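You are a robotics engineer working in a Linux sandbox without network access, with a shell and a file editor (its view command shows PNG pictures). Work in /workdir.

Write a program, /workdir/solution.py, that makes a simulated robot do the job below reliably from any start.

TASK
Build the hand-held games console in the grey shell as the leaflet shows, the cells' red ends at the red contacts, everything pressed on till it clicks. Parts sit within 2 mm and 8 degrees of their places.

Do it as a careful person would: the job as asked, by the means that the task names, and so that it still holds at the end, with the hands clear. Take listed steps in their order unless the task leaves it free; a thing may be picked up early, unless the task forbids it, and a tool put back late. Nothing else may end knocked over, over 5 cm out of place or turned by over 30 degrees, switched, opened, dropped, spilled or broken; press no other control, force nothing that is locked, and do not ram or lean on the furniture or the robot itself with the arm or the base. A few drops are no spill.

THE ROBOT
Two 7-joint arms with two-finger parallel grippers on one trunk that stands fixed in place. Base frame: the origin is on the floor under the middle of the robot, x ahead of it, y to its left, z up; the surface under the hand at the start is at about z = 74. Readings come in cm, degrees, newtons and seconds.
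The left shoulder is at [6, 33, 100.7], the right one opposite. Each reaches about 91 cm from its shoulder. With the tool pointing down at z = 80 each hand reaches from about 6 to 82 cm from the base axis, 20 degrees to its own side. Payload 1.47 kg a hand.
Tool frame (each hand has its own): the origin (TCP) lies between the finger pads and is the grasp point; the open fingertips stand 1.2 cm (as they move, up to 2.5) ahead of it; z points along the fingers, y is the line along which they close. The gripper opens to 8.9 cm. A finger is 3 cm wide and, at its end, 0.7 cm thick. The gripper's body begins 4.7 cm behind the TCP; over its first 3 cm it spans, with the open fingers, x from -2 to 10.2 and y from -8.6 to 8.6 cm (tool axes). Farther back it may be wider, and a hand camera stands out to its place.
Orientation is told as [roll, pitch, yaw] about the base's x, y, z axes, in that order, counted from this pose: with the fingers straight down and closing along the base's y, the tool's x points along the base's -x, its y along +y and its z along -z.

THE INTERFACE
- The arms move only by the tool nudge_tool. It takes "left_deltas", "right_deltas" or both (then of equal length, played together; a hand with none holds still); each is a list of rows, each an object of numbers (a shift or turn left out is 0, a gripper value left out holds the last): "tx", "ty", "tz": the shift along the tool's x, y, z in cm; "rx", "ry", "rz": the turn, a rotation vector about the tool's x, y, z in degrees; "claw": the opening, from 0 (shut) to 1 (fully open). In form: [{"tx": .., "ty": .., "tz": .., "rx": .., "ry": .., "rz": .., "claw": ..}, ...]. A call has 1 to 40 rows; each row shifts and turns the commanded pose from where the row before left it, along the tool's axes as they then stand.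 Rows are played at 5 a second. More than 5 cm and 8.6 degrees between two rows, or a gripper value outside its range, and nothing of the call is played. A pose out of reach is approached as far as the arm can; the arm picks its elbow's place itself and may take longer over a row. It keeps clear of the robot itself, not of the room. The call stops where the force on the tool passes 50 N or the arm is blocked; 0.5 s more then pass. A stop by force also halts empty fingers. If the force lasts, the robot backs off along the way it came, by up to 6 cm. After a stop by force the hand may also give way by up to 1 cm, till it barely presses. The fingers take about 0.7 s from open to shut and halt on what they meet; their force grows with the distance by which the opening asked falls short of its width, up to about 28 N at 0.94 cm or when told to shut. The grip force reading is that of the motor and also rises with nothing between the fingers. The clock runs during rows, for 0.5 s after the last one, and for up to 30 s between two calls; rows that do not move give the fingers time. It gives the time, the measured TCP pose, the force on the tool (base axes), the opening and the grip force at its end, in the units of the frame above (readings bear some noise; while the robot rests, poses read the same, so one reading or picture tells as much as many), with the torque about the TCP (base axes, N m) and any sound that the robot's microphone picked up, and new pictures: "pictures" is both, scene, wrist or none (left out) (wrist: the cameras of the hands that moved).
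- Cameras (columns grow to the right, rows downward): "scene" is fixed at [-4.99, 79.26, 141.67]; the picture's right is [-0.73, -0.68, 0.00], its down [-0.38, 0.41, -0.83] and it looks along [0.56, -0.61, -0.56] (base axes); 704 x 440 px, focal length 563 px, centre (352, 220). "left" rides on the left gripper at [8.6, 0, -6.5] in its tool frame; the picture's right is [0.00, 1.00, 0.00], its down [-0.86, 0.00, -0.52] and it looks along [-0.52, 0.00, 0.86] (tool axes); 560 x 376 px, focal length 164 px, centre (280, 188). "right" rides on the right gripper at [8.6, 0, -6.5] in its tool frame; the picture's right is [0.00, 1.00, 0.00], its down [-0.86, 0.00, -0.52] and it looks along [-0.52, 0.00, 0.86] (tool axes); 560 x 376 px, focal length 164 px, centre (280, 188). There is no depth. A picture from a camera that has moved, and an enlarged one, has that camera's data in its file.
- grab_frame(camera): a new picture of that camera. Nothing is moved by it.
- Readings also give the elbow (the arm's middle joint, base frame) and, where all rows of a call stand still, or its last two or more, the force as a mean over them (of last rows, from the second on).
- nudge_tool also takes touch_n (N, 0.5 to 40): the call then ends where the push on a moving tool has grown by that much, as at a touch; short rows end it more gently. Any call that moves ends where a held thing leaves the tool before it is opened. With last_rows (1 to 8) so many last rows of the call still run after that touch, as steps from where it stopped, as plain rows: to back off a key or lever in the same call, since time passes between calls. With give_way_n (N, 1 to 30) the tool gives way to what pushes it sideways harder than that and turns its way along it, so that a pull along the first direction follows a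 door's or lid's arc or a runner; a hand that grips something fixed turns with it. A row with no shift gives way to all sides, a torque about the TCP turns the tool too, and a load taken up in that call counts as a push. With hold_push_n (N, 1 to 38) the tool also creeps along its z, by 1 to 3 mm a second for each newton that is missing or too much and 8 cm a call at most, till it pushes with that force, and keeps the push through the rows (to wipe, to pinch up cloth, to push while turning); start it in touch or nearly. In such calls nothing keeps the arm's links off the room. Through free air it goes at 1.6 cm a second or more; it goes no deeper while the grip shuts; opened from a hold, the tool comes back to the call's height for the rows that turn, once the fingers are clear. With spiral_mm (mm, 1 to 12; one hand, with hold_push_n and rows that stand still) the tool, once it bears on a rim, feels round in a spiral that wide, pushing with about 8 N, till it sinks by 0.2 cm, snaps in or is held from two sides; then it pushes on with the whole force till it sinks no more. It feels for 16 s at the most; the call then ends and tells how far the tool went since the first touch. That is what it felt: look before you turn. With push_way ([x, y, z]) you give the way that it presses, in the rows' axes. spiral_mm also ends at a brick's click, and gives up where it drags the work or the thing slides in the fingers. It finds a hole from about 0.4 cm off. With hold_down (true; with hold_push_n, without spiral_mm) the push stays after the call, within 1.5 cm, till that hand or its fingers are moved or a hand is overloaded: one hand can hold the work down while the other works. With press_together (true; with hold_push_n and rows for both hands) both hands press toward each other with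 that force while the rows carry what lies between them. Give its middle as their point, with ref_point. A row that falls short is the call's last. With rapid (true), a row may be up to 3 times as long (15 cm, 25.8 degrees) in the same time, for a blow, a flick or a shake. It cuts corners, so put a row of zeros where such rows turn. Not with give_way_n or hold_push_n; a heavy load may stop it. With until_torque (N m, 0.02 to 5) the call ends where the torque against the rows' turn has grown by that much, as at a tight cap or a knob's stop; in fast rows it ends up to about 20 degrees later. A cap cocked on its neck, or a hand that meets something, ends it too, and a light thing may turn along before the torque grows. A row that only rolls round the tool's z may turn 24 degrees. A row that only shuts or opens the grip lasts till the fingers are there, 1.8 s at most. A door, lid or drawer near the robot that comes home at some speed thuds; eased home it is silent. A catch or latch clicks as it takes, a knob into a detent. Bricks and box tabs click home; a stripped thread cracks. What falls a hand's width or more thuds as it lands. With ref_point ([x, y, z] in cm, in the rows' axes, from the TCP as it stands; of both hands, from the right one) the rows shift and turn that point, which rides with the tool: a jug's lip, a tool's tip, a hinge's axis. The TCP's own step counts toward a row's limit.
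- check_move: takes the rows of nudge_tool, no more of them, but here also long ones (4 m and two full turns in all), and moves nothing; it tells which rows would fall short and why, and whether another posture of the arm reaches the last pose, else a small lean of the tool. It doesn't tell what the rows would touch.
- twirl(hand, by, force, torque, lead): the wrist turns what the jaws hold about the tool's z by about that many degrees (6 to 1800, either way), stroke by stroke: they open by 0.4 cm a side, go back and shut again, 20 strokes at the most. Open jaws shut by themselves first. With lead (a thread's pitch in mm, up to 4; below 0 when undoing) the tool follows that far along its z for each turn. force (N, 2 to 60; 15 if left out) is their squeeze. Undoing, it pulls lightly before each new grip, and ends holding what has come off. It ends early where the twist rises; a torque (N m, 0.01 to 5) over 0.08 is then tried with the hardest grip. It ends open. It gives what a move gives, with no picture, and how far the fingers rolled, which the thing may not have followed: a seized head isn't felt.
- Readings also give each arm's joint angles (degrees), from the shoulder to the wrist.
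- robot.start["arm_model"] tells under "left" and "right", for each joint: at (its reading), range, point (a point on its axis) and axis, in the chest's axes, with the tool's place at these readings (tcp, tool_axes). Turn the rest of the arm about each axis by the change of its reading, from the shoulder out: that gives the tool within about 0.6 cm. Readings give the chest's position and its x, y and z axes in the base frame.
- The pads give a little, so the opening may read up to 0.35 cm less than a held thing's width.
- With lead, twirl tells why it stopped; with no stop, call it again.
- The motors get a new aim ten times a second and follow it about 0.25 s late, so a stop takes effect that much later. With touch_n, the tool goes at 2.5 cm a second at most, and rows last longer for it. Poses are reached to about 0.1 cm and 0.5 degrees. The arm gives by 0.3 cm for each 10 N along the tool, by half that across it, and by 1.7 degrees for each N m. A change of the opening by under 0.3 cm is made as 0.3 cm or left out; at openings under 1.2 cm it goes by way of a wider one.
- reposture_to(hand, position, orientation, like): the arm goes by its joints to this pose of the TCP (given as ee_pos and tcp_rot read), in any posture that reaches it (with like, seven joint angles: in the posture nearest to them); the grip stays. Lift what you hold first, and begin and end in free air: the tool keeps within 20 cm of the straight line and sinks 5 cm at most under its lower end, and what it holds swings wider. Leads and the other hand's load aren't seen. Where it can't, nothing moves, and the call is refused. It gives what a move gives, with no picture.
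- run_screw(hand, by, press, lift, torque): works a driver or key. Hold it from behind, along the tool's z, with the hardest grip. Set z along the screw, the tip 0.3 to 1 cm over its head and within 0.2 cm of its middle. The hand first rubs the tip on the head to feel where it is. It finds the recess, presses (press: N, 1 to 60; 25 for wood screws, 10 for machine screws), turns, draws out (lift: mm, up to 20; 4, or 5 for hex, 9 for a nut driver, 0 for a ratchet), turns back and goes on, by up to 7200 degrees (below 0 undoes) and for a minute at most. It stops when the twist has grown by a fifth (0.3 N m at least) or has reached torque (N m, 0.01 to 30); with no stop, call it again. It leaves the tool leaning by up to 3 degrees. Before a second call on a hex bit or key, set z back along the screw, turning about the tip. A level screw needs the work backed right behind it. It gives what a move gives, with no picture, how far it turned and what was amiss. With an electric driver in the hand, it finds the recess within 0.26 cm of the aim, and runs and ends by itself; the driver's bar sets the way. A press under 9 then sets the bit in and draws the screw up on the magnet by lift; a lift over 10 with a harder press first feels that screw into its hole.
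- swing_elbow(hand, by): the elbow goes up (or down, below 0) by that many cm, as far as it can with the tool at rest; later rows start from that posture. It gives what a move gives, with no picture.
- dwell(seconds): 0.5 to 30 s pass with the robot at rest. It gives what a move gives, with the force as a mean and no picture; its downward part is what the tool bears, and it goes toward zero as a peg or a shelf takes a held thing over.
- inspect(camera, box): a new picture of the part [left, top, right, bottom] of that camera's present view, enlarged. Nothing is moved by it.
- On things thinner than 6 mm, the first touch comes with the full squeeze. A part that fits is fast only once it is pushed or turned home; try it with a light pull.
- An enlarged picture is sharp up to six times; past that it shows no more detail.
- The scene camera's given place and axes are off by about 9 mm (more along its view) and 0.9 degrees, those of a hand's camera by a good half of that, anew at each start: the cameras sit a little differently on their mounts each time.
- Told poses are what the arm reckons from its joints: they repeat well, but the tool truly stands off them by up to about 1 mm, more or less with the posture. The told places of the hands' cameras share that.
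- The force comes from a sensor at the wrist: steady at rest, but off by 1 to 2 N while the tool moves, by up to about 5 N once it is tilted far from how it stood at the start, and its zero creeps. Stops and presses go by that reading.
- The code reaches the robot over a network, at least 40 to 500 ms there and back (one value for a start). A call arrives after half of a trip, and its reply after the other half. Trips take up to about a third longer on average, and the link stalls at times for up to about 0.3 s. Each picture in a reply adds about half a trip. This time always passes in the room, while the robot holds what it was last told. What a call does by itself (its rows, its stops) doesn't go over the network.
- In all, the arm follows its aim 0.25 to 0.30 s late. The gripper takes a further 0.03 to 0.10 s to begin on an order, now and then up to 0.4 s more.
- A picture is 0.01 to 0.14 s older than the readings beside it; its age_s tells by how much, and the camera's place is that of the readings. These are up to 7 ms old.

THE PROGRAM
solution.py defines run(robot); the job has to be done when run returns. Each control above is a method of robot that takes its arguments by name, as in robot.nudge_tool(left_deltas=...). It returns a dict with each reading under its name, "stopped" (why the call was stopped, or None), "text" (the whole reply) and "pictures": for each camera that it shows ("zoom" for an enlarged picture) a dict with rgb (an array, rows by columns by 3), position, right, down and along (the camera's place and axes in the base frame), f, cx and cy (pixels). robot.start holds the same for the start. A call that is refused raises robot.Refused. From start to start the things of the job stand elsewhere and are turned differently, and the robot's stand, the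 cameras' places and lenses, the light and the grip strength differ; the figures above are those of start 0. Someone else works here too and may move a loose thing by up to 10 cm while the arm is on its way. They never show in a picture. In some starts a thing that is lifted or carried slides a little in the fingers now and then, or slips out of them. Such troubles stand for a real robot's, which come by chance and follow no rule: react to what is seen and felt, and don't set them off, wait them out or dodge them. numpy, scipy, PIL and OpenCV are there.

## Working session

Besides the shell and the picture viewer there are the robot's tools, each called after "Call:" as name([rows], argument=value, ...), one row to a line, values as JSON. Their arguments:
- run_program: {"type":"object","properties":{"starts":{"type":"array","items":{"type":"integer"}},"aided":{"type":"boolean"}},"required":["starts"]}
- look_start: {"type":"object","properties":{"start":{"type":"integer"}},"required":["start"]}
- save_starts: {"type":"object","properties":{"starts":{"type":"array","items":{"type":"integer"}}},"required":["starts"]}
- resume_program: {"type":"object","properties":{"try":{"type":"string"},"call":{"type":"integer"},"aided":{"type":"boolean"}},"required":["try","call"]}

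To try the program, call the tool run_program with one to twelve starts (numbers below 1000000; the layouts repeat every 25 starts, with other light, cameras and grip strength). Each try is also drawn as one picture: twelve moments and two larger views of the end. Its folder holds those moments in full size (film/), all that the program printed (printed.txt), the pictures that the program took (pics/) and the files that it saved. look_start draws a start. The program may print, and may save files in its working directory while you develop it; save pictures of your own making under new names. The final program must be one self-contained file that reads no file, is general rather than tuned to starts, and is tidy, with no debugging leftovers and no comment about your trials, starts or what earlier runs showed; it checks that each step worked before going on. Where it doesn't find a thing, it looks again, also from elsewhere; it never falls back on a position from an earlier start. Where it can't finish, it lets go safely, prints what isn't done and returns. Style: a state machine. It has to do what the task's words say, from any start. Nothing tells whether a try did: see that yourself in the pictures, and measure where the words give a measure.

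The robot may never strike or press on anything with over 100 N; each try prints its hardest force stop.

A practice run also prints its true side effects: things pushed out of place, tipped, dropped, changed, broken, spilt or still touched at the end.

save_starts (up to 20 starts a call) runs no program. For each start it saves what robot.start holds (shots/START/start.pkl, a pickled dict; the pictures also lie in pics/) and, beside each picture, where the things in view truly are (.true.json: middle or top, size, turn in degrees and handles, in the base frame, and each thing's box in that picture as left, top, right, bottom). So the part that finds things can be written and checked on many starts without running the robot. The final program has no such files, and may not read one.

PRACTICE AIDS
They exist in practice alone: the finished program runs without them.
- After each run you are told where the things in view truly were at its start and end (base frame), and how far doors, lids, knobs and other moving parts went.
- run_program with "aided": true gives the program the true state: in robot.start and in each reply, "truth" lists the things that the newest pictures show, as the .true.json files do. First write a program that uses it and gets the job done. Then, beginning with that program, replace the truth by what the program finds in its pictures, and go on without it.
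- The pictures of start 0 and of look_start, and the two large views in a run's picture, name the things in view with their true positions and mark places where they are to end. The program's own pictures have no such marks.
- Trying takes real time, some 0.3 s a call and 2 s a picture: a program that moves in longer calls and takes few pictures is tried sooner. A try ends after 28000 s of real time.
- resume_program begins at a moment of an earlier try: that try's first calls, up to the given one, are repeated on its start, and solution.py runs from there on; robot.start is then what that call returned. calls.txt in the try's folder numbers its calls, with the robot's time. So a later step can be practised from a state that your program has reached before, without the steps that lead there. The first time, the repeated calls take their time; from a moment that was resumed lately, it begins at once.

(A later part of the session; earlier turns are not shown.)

Call:
run_program(starts=[25,27,28,29,31,32,34,35,36,51], aided=true)

```text
start 25: the program ran to its end; ended at 567 s after 367 calls; force stops 0; side effects: none; picture: runs/017_start25/film.png
truly, at the start (base frame, cm): grey console shell middle [62.2, 6.1, 75.4], turned -177.0 degrees; green main board middle [67.1, 35.7, 74.4], turned 126.0 degrees; white key board middle [55.3, 18.8, 75.3], turned 46.0 degrees; purple key board middle [41.7, -28.9, 75.3], turned 150.0 degrees; teal lithium cell middle [38.3, 40.5, 74.9], turned -76.0 degrees; teal lithium cell middle [38.5, 33.7, 74.9], turned 102.0 degrees; blue computer module middle [61.0, -20.4, 74.7], turned -119.0 degrees; black direction pad middle [66.6, 48.5, 74.9], turned -106.0 degrees; red button middle [46.5, -9.5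, 74.7], turned 127.0 degrees; yellow button middle [58.5, -28.2, 74.7], turned -147.0 degrees; orange grip cover middle [51.8, 52.1, 75.0], turned 19.0 degrees; cream grip cover middle [69.3, -33.7, 75.0], turned 134.0 degrees; black screen cover middle [71.8, -12.1, 75.0], turned -124.0 degrees; grey thumb cap middle [36.0, 3.3, 74.8], turned -1.0 degrees; grey thumb cap middle [43.2, 7.2, 74.8], turned -162.0 degrees
truly, at the end (base frame, cm): grey console shell middle [52.6, -0.9, 75.4], turned 179.0 degrees; green main board middle [52.6, -2.6, 76.7], turned 179.0 degrees; white key board middle [61.1, -1.0, 77.6], turned 179.0 degrees; purple key board middle [44.1, -0.7, 77.6], turned 179.0 degrees; teal lithium cell middle [61.1, -1.0, 75.2], turned 178.0 degrees; teal lithium cell middle [44.1, -0.7, 75.2], turned 179.0 degrees; blue computer module middle [52.6, -2.6, 77.2], turned 179.0 degrees; black direction pad middle [61.1, 0.6, 77.7], turned 179.0 degrees; red button middle [43.2, 0.0, 77.7], turned -27.0 degrees; yellow button middle [45.0, 1.3, 77.7], turned -6.0 degrees; orange grip cover middle [61.1, -1.0, 77.3], turned 179.0 degrees; cream grip cover middle [44.1, -0.7, 77.3], turned 179.0 degrees; black screen cover middle [52.6, -2.6, 77.3], turned 179.0 degrees; grey thumb cap middle [61.1, -3.2, 79.1], turned -63.0 degrees; grey thumb cap middle [44.1, -2.9, 79.1], turned -147.0 degrees; cream cell rest middle [53.8, 37.0, 74.5], turned -90.0 degrees
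The console is built.

start 27: the program ran to its end; ended at 720 s after 436 calls; force stops 0; side effects: none; picture: runs/017_start27/film.png
truly, at the start (base frame, cm): grey console shell middle [69.1, 7.0, 75.4], turned 162.0 degrees; green main board middle [67.7, 22.8, 74.4], turned -43.0 degrees; white key board middle [47.7, 17.5, 75.3], turned -135.0 degrees; purple key board middle [51.5, -0.6, 75.3], turned -6.0 degrees; teal lithium cell middle [66.1, 40.9, 74.9], turned -179.0 degrees; teal lithium cell middle [57.1, 29.3, 75.3], turned -88.0 degrees; blue computer module middle [80.7, -25.2, 74.7], turned 148.0 degrees; black direction pad middle [74.7, 34.5, 74.9], turned 141.0 degrees; red button middle [47.1, -8.5, 74.7], turned 172.0 degrees; yellow button middle [44.6, -19.7, 74.7], turned -92.0 degrees; orange grip cover middle [82.8, 33.9, 75.0], turned 179.0 degrees; cream grip cover middle [65.9, -24.1, 75.0], turned 48.0 degrees; black screen cover middle [65.0, -10.0, 75.0], turned 105.0 degrees; grey thumb cap middle [48.8, 33.1, 74.8], turned 166.0 degrees; grey thumb cap middle [56.2, -12.7, 74.8], turned -104.0 degrees; cream cell rest middle [57.0, 31.5, 74.5], turned -88.0 degrees
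truly, at the end (base frame, cm): grey console shell middle [39.7, 1.4, 75.4], turned 80.0 degrees; green main board middle [38.0, 1.7, 76.7], turned 80.0 degrees; white key board middle [38.2, -7.0, 77.6], turned 80.0 degrees; purple key board middle [41.1, 9.8, 77.6], turned 80.0 degrees; teal lithium cell middle [38.2, -6.9, 75.2], turned 79.0 degrees; teal lithium cell middle [41.1, 9.8, 75.2], turned 80.0 degrees; blue computer module middle [38.0, 1.7, 77.2], turned 80.0 degrees; black direction pad middle [39.8, -7.2, 77.7], turned 80.0 degrees; red button middle [41.9, 10.6, 77.7], turned 96.0 degrees; yellow button middle [43.0, 8.5, 77.7], turned 4.0 degrees; orange grip cover middle [38.2, -6.9, 77.3], turned 80.0 degrees; cream grip cover middle [41.1, 9.8, 77.3], turned 80.0 degrees; black screen cover middle [38.0, 1.7, 77.3], turned 80.0 degrees; grey thumb cap middle [38.9, 10.2, 79.1], turned 128.0 degrees; grey thumb cap middle [36.0, -6.6, 79.1], turned -84.0 degrees; cream cell rest middle [57.0, 31.5, 74.5], turned -88.0 degrees
The console is built.

start 28: the program ran to its end; ended at 709 s after 432 calls; force stops 0; side effects: none; picture: runs/017_start28/film.png
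truly, at the start (base frame, cm): grey console shell middle [65.4, 12.3, 75.4], turned -1.0 degrees; green main board middle [67.9, 54.5, 74.4], turned -85.0 degrees; white key board middle [75.2, 26.4, 75.3], turned -159.0 degrees; purple key board middle [45.1, 4.1, 75.3], turned -20.0 degrees; teal lithium cell middle [56.1, 56.6, 74.9], turned -109.0 degrees; teal lithium cell middle [41.6, 35.2, 74.9], turned -170.0 degrees; blue computer module middle [73.8, -26.8, 74.7], turned 175.0 degrees; black direction pad middle [75.4, 44.1, 74.9], turned -49.0 degrees; red button middle [48.9, -14.8, 74.7], turned -4.0 degrees; yellow button middle [80.2, -0.6, 74.7], turned 34.0 degrees; orange grip cover middle [47.9, 23.6, 75.0], turned -162.0 degrees; cream grip cover middle [56.3, -15.9, 75.0], turned -174.0 degrees; black screen cover middle [56.9, -2.8, 75.0], turned -108.0 degrees; grey thumb cap middle [84.6, 42.2, 74.8], turned -147.0 degrees; grey thumb cap middle [78.1, -16.2, 74.8], turned 140.0 degrees; cream cell rest middle [58.8, 42.0, 74.5], turned -90.0 degrees
truly, at the end (base frame, cm): grey console shell middle [34.3, 4.0, 75.4], turned -90.0 degrees; green main board middle [36.1, 4.1, 76.7], turned -90.0 degrees; white key board middle [34.3, 12.5, 77.6], turned -90.0 degrees; purple key board middle [34.3, -4.5, 77.6], turned -90.0 degrees; teal lithium cell middle [34.3, 12.5, 75.2], turned -89.0 degrees; teal lithium cell middle [34.3, -4.5, 75.2], turned -91.0 degrees; blue computer module middle [36.1, 4.1, 77.2], turned -90.0 degrees; black direction pad middle [32.7, 12.5, 77.7], turned -90.0 degrees; red button middle [33.6, -5.4, 77.7], turned 108.0 degrees; yellow button middle [32.2, -3.6, 77.7], turned 130.0 degrees; orange grip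 cover middle [34.3, 12.5, 77.3], turned -90.0 degrees; cream grip cover middle [34.3, -4.5, 77.3], turned -90.0 degrees; black screen cover middle [36.0, 4.0, 77.3], turned -90.0 degrees; grey thumb cap middle [36.5, -4.4, 79.1], turned 123.0 degrees; grey thumb cap middle [36.5, 12.5, 79.1], turned 94.0 degrees; cream cell rest middle [58.8, 42.0, 74.5], turned -90.0 degrees
The console is built.

start 29: the program ran to its end; ended at 706 s after 435 calls; force stops 0; side effects: none; picture: runs/017_start29/film.png
truly, at the start (base frame, cm): grey console shell middle [66.8, 13.0, 75.4], turned -90.0 degrees; green main board middle [52.9, 21.7, 74.4], turned 11.0 degrees; white key board middle [77.9, 24.1, 75.3], turned 2.0 degrees; purple key board middle [57.6, -19.3, 75.3], turned 171.0 degrees; teal lithium cell middle [50.6, 47.5, 74.9], turned 70.0 degrees; teal lithium cell middle [47.3, 30.6, 74.9], turned 176.0 degrees; blue computer module middle [51.1, -3.8, 74.7], turned -12.0 degrees; black direction pad middle [57.5, 29.4, 74.9], turned -7.0 degrees; red button middle [65.6, -3.0, 74.7], turned -178.0 degrees; yellow button middle [72.4, -22.2, 74.7], turned 172.0 degrees; orange grip cover middle [81.4, 45.8, 75.0], turned -42.0 degrees; cream grip cover middle [72.4, -12.5, 75.0], turned -60.0 degrees; black screen cover middle [78.1, 1.8, 75.0], turned -91.0 degrees; grey thumb cap middle [59.7, 11.7, 74.8], turned 179.0 degrees; grey thumb cap middle [61.7, -26.3, 74.8], turned 2.0 degrees; cream cell rest middle [58.8, 42.0, 74.5], turned -90.0 degrees
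truly, at the end (base frame, cm): grey console shell middle [44.2, 4.9, 75.4], turned 18.0 degrees; green main board middle [43.7, 6.5, 76.7], turned 18.0 degrees; white key board middle [36.1, 2.2, 77.6], turned 18.0 degrees; purple key board middle [52.3, 7.6, 77.6], turned 18.0 degrees; teal lithium cell middle [36.1, 2.3, 75.2], turned 18.0 degrees; teal lithium cell middle [52.3, 7.6, 75.2], turned 19.0 degrees; blue computer module middle [43.7, 6.5, 77.2], turned 18.0 degrees; black direction pad middle [36.6, 0.7, 77.7], turned -72.0 degrees; red button middle [53.3, 7.2, 77.7], turned 6.0 degrees; yellow button middle [52.1, 5.3, 77.7], turned 120.0 degrees; orange grip cover middle [36.1, 2.3, 77.3], turned 18.0 degrees; cream grip cover middle [52.3, 7.6, 77.3], turned 18.0 degrees; black screen cover middle [43.7, 6.5, 77.3], turned -162.0 degrees; grey thumb cap middle [51.6, 9.7, 79.1], turned 167.0 degrees; grey thumb cap middle [35.4, 4.3, 79.1], turned 51.0 degrees; cream cell rest middle [58.8, 42.0, 74.5], turned -90.0 degrees
The console is built.

start 31: the program ran to its end; ended at 975 s after 632 calls; force stops 0; side effects: none; picture: runs/017_start31/film.png
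truly, at the start (base frame, cm): grey console shell middle [65.6, 14.1, 75.4], turned -86.0 degrees; green main board middle [77.0, 17.8, 74.4], turned 102.0 degrees; white key board middle [50.3, 20.1, 75.3], turned -14.0 degrees; purple key board middle [61.3, -6.7, 75.3], turned -67.0 degrees; teal lithium cell middle [41.7, 47.5, 74.9], turned -142.0 degrees; teal lithium cell middle [50.7, 27.6, 74.9], turned -102.0 degrees; blue computer module middle [78.0, 3.9, 74.7], turned 28.0 degrees; black direction pad middle [72.5, 32.8, 74.9], turned -65.0 degrees; red button middle [47.2, 2.2, 74.7], turned -23.0 degrees; yellow button middle [56.2, -0.1, 74.7], turned -167.0 degrees; orange grip cover middle [82.4, 44.2, 75.0], turned -53.0 degrees; cream grip cover middle [82.8, -14.0, 75.0], turned 105.0 degrees; black screen cover middle [66.9, -31.7, 75.0], turned 115.0 degrees; grey thumb cap middle [77.5, 34.2, 74.8], turned -58.0 degrees; grey thumb cap middle [60.2, -21.7, 74.8], turned 59.0 degrees; cream cell rest middle [58.8, 42.0, 74.5], turned -90.0 degrees
truly, at the end (base frame, cm): grey console shell middle [38.7, 3.5, 75.4], turned -91.0 degrees; green main board middle [40.3, 3.5, 76.7], turned -91.0 degrees; white key board middle [38.8, 11.9, 77.6], turned -91.0 degrees; purple key board middle [38.5, -5.0, 77.6], turned -91.0 degrees; teal lithium cell middle [38.8, 11.9, 75.2], turned -91.0 degrees; teal lithium cell middle [38.5, -5.0, 75.2], turned -91.0 degrees; blue computer module middle [40.3, 3.5, 77.2], turned -91.0 degrees; black direction pad middle [37.2, 11.9, 77.7], turned -91.0 degrees; red button middle [37.8, -5.9, 77.7], turned 104.0 degrees; yellow button middle [36.4, -4.1, 77.7], turned -12.0 degrees; orange grip cover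 middle [38.8, 12.0, 77.3], turned -90.0 degrees; cream grip cover middle [38.5, -5.0, 77.3], turned -91.0 degrees; black screen cover middle [40.4, 3.4, 77.3], turned 89.0 degrees; grey thumb cap middle [40.7, -5.0, 79.1], turned -105.0 degrees; grey thumb cap middle [41.0, 11.9, 79.1], turned 103.0 degrees; cream cell rest middle [58.8, 42.0, 74.5], turned -90.0 degrees
The console is built.

start 32: the program ran to its end; ended at 306 s after 176 calls; force stops 0; side effects: none; picture: runs/017_start32/film.png
truly, at the start (base frame, cm): grey console shell middle [50.0, 5.3, 75.4], turned 150.0 degrees; green main board middle [73.4, 20.2, 74.4], turned -65.0 degrees; white key board middle [62.4, 23.2, 75.3], turned 13.0 degrees; purple key board middle [84.0, -18.7, 75.3], turned 143.0 degrees; teal lithium cell middle [34.0, 38.2, 74.9], turned 104.0 degrees; teal lithium cell middle [50.0, 23.0, 74.9], turned 35.0 degrees; blue computer module middle [50.9, -21.8, 74.7], turned -21.0 degrees; black direction pad middle [75.9, 46.7, 74.9], turned -166.0 degrees; red button middle [47.1, -15.8, 74.7], turned 146.0 degrees; yellow button middle [66.2, 3.8, 74.7], turned 137.0 degrees; orange grip cover middle [63.7, 38.1, 75.0], turned -25.0 degrees; cream grip cover middle [68.5, -18.1, 75.0], turned 27.0 degrees; black screen cover middle [72.9, -3.5, 75.0], turned -95.0 degrees; grey thumb cap middle [53.5, 34.2, 74.8], turned 164.0 degrees; grey thumb cap middle [60.8, -9.6, 74.8], turned -163.0 degrees; cream cell rest middle [53.8, 42.0, 74.5], turned -90.0 degrees
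truly, at the end (base frame, cm): grey console shell middle [41.8, 4.1, 75.4], turned 170.0 degrees; green main board middle [41.5, 2.4, 76.7], turned 170.0 degrees; white key board middle [50.2, 2.6, 77.6], turned 170.0 degrees; purple key board middle [88.2, -22.4, 75.3], turned 159.0 degrees; teal lithium cell middle [33.5, 5.5, 75.2], turned 170.0 degrees; teal lithium cell middle [50.2, 2.6, 75.2], turned 171.0 degrees; blue computer module middle [41.5, 2.4, 77.2], turned 170.0 degrees; black direction pad middle [75.9, 46.7, 74.9], turned -166.0 degrees; red button middle [47.1, -15.8, 74.7], turned 146.0 degrees; yellow button middle [66.2, 3.8, 74.7], turned 137.0 degrees; orange grip cover middle [63.7, 38.1, 75.0], turned -25.0 degrees; cream grip cover middle [68.5, -18.1, 75.0], turned 27.0 degrees; black screen cover middle [72.9, -3.5, 75.0], turned -95.0 degrees; grey thumb cap middle [53.5, 34.2, 74.8], turned 164.0 degrees; grey thumb cap middle [60.8, -9.6, 74.8], turned -163.0 degrees; cream cell rest middle [53.8, 42.0, 74.5], turned -90.0 degrees
Not done: purple key board, yellow button, red button, direction pad, orange grip cover, cream grip cover, screen cover, left thumb cap, right thumb cap

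start 34: the program ran to its end; ended at 146 s after 76 calls; force stops 0; side effects: none; picture: runs/017_start34/film.png
truly, at the start (base frame, cm): grey console shell middle [67.9, 13.0, 75.4], turned -89.0 degrees; green main board middle [56.8, 11.7, 74.4], turned -79.0 degrees; white key board middle [72.7, 32.6, 75.3], turned 80.0 degrees; purple key board middle [47.4, 24.2, 75.3], turned -109.0 degrees; teal lithium cell middle [45.4, 37.5, 74.9], turned 17.0 degrees; teal lithium cell middle [68.3, 42.3, 74.9], turned 173.0 degrees; blue computer module middle [45.6, -8.0, 74.7], turned -71.0 degrees; black direction pad middle [72.7, 51.5, 74.9], turned -87.0 degrees; red button middle [65.2, -9.6, 74.7], turned -91.0 degrees; yellow button middle [57.6, -13.1, 74.7], turned 64.0 degrees; orange grip cover middle [90.0, 42.3, 75.0], turned -68.0 degrees; cream grip cover middle [78.2, 11.2, 75.0], turned 11.0 degrees; black screen cover middle [73.3, -7.4, 75.0], turned -61.0 degrees; grey thumb cap middle [61.2, 28.2, 74.8], turned 140.0 degrees; grey thumb cap middle [78.3, 21.0, 74.8], turned -137.0 degrees; cream cell rest middle [58.8, 42.0, 74.5], turned -90.0 degrees
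truly, at the end (base frame, cm): grey console shell middle [67.9, 13.0, 75.4], turned -89.0 degrees; green main board middle [56.8, 11.7, 74.4], turned -79.0 degrees; white key board middle [72.7, 32.6, 75.3], turned 80.0 degrees; purple key board middle [47.4, 24.2, 75.3], turned -109.0 degrees; teal lithium cell middle [45.4, 37.5, 74.9], turned 17.0 degrees; teal lithium cell middle [68.3, 42.3, 74.9], turned 173.0 degrees; blue computer module middle [45.6, -8.0, 74.7], turned -71.0 degrees; black direction pad middle [72.7, 51.5, 74.9], turned -87.0 degrees; red button middle [65.2, -9.6, 74.7], turned -91.0 degrees; yellow button middle [57.6, -13.1, 74.7], turned 64.0 degrees; orange grip cover middle [90.0, 42.3, 75.0], turned -68.0 degrees; cream grip cover middle [78.2, 11.2, 75.0], turned 11.0 degrees; black screen cover middle [73.3, -7.4, 75.0], turned -61.0 degrees; grey thumb cap middle [61.2, 28.2, 74.8], turned 140.0 degrees; grey thumb cap middle [78.3, 21.0, 74.8], turned -137.0 degrees; cream cell rest middle [58.8, 42.0, 74.5], turned -90.0 degrees
Not done: left cell, right cell, main board, computer module, white key board, purple key board, yellow button, red button, direction pad, orange grip cover, cream grip cover, screen cover, left thumb cap, right thumb cap

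start 35: the program ran to its end; ended at 747 s after 476 calls; force stops 0; side effects: none; picture: runs/017_start35/film.png
truly, at the start (base frame, cm): grey console shell middle [59.7, 15.0, 75.4], turned -124.0 degrees; green main board middle [77.8, 31.6, 74.4], turned -75.0 degrees; white key board middle [68.3, 46.0, 75.3], turned 11.0 degrees; purple key board middle [42.8, 0.7, 75.3], turned 34.0 degrees; teal lithium cell middle [57.9, 56.6, 74.9], turned 70.0 degrees; teal lithium cell middle [57.1, 39.2, 75.3], turned -127.0 degrees; blue computer module middle [48.1, -20.9, 74.7], turned 42.0 degrees; black direction pad middle [38.9, 30.5, 74.9], turned 106.0 degrees; red button middle [61.8, -9.7, 74.7], turned -24.0 degrees; yellow button middle [69.3, -9.4, 74.7], turned -161.0 degrees; orange grip cover middle [79.0, 56.0, 75.0], turned -93.0 degrees; cream grip cover middle [80.6, -23.7, 75.0], turned 19.0 degrees; black screen cover middle [76.1, 18.7, 75.0], turned -99.0 degrees; grey thumb cap middle [75.7, 9.7, 74.8], turned 46.0 degrees; grey thumb cap middle [60.8, -5.5, 74.8], turned 161.0 degrees; cream cell rest middle [58.4, 41.0, 74.5], turned -127.0 degrees
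truly, at the end (base frame, cm): grey console shell middle [42.6, 14.4, 75.4], turned -171.0 degrees; green main board middle [42.8, 12.7, 76.7], turned -171.0 degrees; white key board middle [51.0, 15.7, 77.6], turned -171.0 degrees; purple key board middle [34.2, 13.1, 77.6], turned -171.0 degrees; teal lithium cell middle [34.2, 13.1, 75.2], turned 8.0 degrees; teal lithium cell middle [51.0, 15.7, 75.2], turned -172.0 degrees; blue computer module middle [42.8, 12.7, 77.2], turned -171.0 degrees; black direction pad middle [50.8, 17.3, 77.7], turned 99.0 degrees; red button middle [33.2, 13.7, 77.7], turned 121.0 degrees; yellow button middle [34.8, 15.3, 77.7], turned 144.0 degrees; orange grip cover middle [51.0, 15.7, 77.3], turned -171.0 degrees; cream grip cover middle [34.2, 13.1, 77.3], turned -171.0 degrees; black screen cover middle [42.9, 12.7, 77.3], turned 9.0 degrees; grey thumb cap middle [34.5, 11.0, 79.1], turned -2.0 degrees; grey thumb cap middle [51.3, 13.6, 79.1], turned -176.0 degrees; cream cell rest middle [58.5, 40.8, 74.5], turned -127.0 degrees
The console is built.

start 36: the program ran to its end; ended at 660 s after 422 calls; force stops 0; side effects: none; picture: runs/017_start36/film.png
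truly, at the start (base frame, cm): grey console shell middle [57.8, 14.6, 75.4], turned -130.0 degrees; green main board middle [69.8, 40.6, 74.4], turned -122.0 degrees; white key board middle [56.8, 31.6, 75.3], turned -95.0 degrees; purple key board middle [66.1, -7.0, 75.3], turned -180.0 degrees; teal lithium cell middle [57.1, 54.3, 74.9], turned 97.0 degrees; teal lithium cell middle [39.9, 30.4, 74.9], turned 39.0 degrees; blue computer module middle [52.7, -1.9, 74.7], turned 16.0 degrees; black direction pad middle [73.0, 56.8, 74.9], turned 15.0 degrees; red button middle [83.5, -21.4, 74.7], turned 154.0 degrees; yellow button middle [71.2, 8.5, 74.7], turned 167.0 degrees; orange grip cover middle [85.8, 45.9, 75.0], turned -119.0 degrees; cream grip cover middle [52.3, -22.4, 75.0], turned -66.0 degrees; black screen cover middle [66.5, -24.2, 75.0], turned -48.0 degrees; grey thumb cap middle [41.4, 9.8, 74.8], turned 81.0 degrees; grey thumb cap middle [57.8, -13.2, 74.8], turned -126.0 degrees; cream cell rest middle [53.8, 42.0, 74.5], turned -90.0 degrees
truly, at the end (base frame, cm): grey console shell middle [56.8, 10.8, 75.4], turned -48.0 degrees; green main board middle [58.1, 12.0, 76.7], turned -48.0 degrees; white key board middle [51.1, 17.1, 77.6], turned -48.0 degrees; purple key board middle [62.5, 4.5, 77.6], turned -48.0 degrees; teal lithium cell middle [51.1, 17.1, 75.2], turned -48.0 degrees; teal lithium cell middle [62.5, 4.5, 75.2], turned -49.0 degrees; blue computer module middle [58.1, 12.0, 77.2], turned -48.0 degrees; black direction pad middle [49.9, 16.1, 77.7], turned -48.0 degrees; yellow button middle [60.3, 3.8, 77.7], turned 59.0 degrees; orange grip cover middle [51.1, 17.1, 77.3], turned -48.0 degrees; cream grip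 cover middle [62.5, 4.5, 77.3], turned -48.0 degrees; black screen cover middle [58.1, 12.0, 77.3], turned -48.0 degrees; grey thumb cap middle [52.7, 18.6, 79.1], turned 93.0 degrees; grey thumb cap middle [64.1, 6.0, 79.1], turned -114.0 degrees; cream cell rest middle [53.8, 42.0, 74.5], turned -90.0 degrees; blue processor module middle [54.8, 82.0, 74.8], turned -97.0 degrees
The console is built.

start 51: the program ran to its end; ended at 629 s after 387 calls; force stops 0; side effects: none; picture: runs/017_start51/film.png
truly, at the start (base frame, cm): grey console shell middle [65.2, 4.7, 75.4], turned -91.0 degrees; green main board middle [84.1, 43.2, 74.4], turned 137.0 degrees; white key board middle [62.6, 36.0, 75.3], turned 132.0 degrees; purple key board middle [53.7, -4.5, 75.3], turned -93.0 degrees; teal lithium cell middle [55.7, 25.7, 75.3], turned -108.0 degrees; teal lithium cell middle [49.0, 38.3, 74.9], turned -76.0 degrees; blue computer module middle [61.3, -30.1, 74.7], turned -40.0 degrees; black direction pad middle [56.8, 7.6, 74.9], turned -165.0 degrees; red button middle [46.8, -1.6, 74.7], turned -151.0 degrees; yellow button middle [51.4, 9.7, 74.7], turned -101.0 degrees; orange grip cover middle [62.0, 53.2, 75.0], turned -20.0 degrees; cream grip cover middle [64.9, -19.3, 75.0], turned 38.0 degrees; black screen cover middle [50.8, -26.8, 75.0], turned 128.0 degrees; grey thumb cap middle [43.0, 28.6, 74.8], turned 36.0 degrees; grey thumb cap middle [71.4, -32.3, 74.8], turned -29.0 degrees; cream cell rest middle [55.0, 23.6, 74.5], turned -108.0 degrees
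truly, at the end (base frame, cm): grey console shell middle [37.6, 4.0, 75.4], turned -89.0 degrees; white key board middle [37.4, 12.5, 77.6], turned -89.0 degrees; purple key board middle [37.7, -4.5, 77.6], turned -89.0 degrees; teal lithium cell middle [37.8, -4.5, 75.2], turned -89.0 degrees; teal lithium cell middle [37.4, 12.5, 75.2], turned -89.0 degrees; blue computer module middle [39.3, 4.1, 77.2], turned -89.0 degrees; black direction pad middle [35.8, 12.5, 77.7], turned -178.0 degrees; red button middle [37.1, -5.4, 77.7], turned 12.0 degrees; yellow button middle [35.6, -3.6, 77.7], turned 7.0 degrees; orange grip cover middle [37.4, 12.5, 77.3], turned -89.0 degrees; cream grip cover middle [37.8, -4.5, 77.3], turned -89.0 degrees; black screen cover middle [39.3, 4.1, 77.3], turned 91.0 degrees; grey thumb cap middle [39.6, 12.6, 79.1], turned 7.0 degrees; grey thumb cap middle [39.9, -4.4, 79.1], turned 17.0 degrees; cream cell rest middle [55.0, 23.6, 74.5], turned -108.0 degrees; blue processor module middle [54.8, 77.0, 74.8], turned -97.0 degrees
The console is built.
```

```bash
cd /workdir; ls; cat res.py tl.sh sl.sh; wc -l src/*
```

```text
__pycache__
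cal006.pkl
dev
dims.py
dims2.py
elb.py
fallback_v2.py
fin.py
ins.py
lay.py
lib.py
mk.sh
mont.py
ortho.py
pics
poses006.pkl
poses006b.pkl
rectv.py
res.py
runs
shots
showshots.py
sift.py
sl.sh
solution.py
src
src_v1
src_v2
start0
t.py
t2.py
t3.py
tl.sh
v
# res.py RUN : outcome of each start from the logged truth, and the unusual events
import sys,glob,re,collections
run=int(sys.argv[1])
for d in sorted(glob.glob('/workdir/runs/%03d_start*'%run),key=lambda d:int(d.split('start')[1])):
    t=open(d+'/calls.log').read()
    ev=collections.Counter(re.findall(r'> (DROPPED|MISHAP|GRASP FAILED|BACK OFF|PUT ASIDE|UNSEATED|MAKE ROOM|NOT AT GOAL|spiral|search level)',t))
    ev['REFUSED']=t.count('REFUSED'); ev['thud']=t.count('thud')
    hard=re.findall(r'hardest press[^:]*: (\d+)',t)
    print(d.split('start')[1],open(d+'/printed.txt').read().strip()[-60:],'snaps',t.count('snap'),'plans',t.count('====='),{k:v for k,v in ev.items() if v},hard[-1:] )
#!/bin/bash
# tl.sh RUN START : notes only
f=$(ls -d runs/$(printf %03d $1)_start$2)/calls.log
grep -E "^   >|heard" $f | grep -vE "> (held|shell|push|low|touch|choose|set down|after) " | sed -n '/=====/,$p' | sed -e 's/np.float64//g' -e 's/^#\([0-9]*\) .*heard:\([^|]*\) rt.*/#\1 \2/' | cut -c1-${3:-170}
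#!/bin/bash
# sl.sh RUN START [from-pattern] : short log
f=$(ls -d runs/$(printf %03d $1)_start$2)/calls.log
sed -e 's/ nudge / /' -e 's/stopped in row \([0-9]*\) ([a-z]* hand): the force on the tool changed by as much as was asked.*pose is now the measured one/TOUCH\1/' -e "s/{'rapid': True}/rapid/" -e 's/ J3 -\?[0-4] / /' -e 's/ rt[0-9.]*$//' -e "s/[{}',]//g" -e 's/; the commanded pose is now the measured one//' $f | grep -v ' inspe '
   10 src/00_head.py
   42 src/10_geom.py
   96 src/20_body.py
  147 src/30_parts.py
  133 src/40_fit.py
  200 src/45_find.py
  222 src/50_arm.py
  191 src/60_bench.py
  214 src/65_plan.py
  507 src/70_job.py
 1762 total
```

```bash
cd /workdir; python res.py 17; ./tl.sh 17 34
```

```text
25 The console is built. snaps 11 plans 17 {'spiral': 1} []
27 The console is built. snaps 11 plans 22 {'DROPPED': 1, 'search level': 2, 'PUT ASIDE': 1} []
28 The console is built. snaps 11 plans 22 {'spiral': 2, 'PUT ASIDE': 1} []
29 The console is built. snaps 11 plans 22 {'spiral': 1} []
31 The console is built. snaps 11 plans 32 {'search level': 2, 'PUT ASIDE': 8, 'DROPPED': 1, 'spiral': 2, 'BACK OFF': 2} []
32 am grip cover, screen cover, left thumb cap, right thumb cap snaps 3 plans 8 {'search level': 2, 'MAKE ROOM': 2} []
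34 am grip cover, screen cover, left thumb cap, right thumb cap snaps 0 plans 3 {'search level': 4, 'MAKE ROOM': 1} []
35 The console is built. snaps 11 plans 25 {'DROPPED': 2, 'search level': 2} []
36 The console is built. snaps 11 plans 21 {'spiral': 1} []
51 The console is built. snaps 11 plans 18 {'spiral': 1} []
   > ===== shell left
   > relocate shell [('u', 0.62, 0.41), ('u', 0.47, 0.37), ('u', 0.64, 0.41)] [-0.08 0.40 -0.00 | -0.0 -0.0 1.4]
   > search level shell False upright [67.79 12.59 74.00 | -0.0 -0.0 -90.0]
   > search shell False upright [67.79 12.59 74.00 | -0.0 -0.0 -90.0]
   > ===== shell left
   > relocate shell [('u', 0.65, 0.43), ('u', 0.53, 0.36), ('u', 0.66, 0.42)] [-0.83 0.66 0.00 | 0.0 0.0 1.5]
   > search level shell False upright [67.82 12.62 74.00 | -0.0 -0.0 -90.2]
   > search shell False upright [67.82 12.62 74.00 | -0.0 -0.0 -90.2]
   > ===== shell left
   > relocate shell [('u', 0.64, 0.43), ('u', 0.53, 0.37), ('u', 0.66, 0.42)] [-0.81 0.64 0.00 | -0.0 -0.0 1.7]
   > search level shell True upright [67.82 12.62 74.00 | -0.0 -0.0 -90.2]
   > search shell True upright [67.82 12.62 74.00 | -0.0 -0.0 -90.2]
   > cell lying False [68.91 42.11 74.00 | -0.0 -0.0 -96.7]
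   > cell lying False [45.38 37.28 74.00 | -0.0 0.0 106.6]
   > main upright False [57.10 11.84 74.00 | -0.0 -0.0 -79.3]
   > module upright False [45.87 -7.94 74.00 | -0.0 0.0 -70.5]
   > white upright False [72.37 33.79 74.00 | 0.0 -0.0 79.3]
   > purple upright False [46.91 23.20 74.00 | -0.0 -0.0 -109.1]
   > yellow lying False [57.80 -13.15 74.00 | 0.0 -0.0 61.4]
   > red lying False [65.47 -9.59 74.00 | 0.0 0.0 -89.3]
   > pad upright False [72.46 52.00 74.00 | -0.0 0.0 51.2]
   > orange upright False [90.72 42.10 74.00 | -0.0 -0.0 -69.2]
   > cream upright False [78.51 11.35 74.00 | 0.0 -0.0 10.9]
   > screen upright False [73.14 -8.52 74.00 | -0.0 0.0 119.6]
   > cap upright False [61.37 27.33 74.00 | -0.0 -0.0 0.0]
   > cap upright False [60.37 29.06 74.00 | 0.0 0.0 0.0]
   > rest upright False [57.87 43.33 74.00 | 0.0 0.0 90.1]
   > search level shell True upright [67.82 12.62 74.00 | -0.0 -0.0 -90.2]
   > search shell True upright [67.82 12.62 74.00 | -0.0 -0.0 -90.2]
   > MAKE ROOM
```

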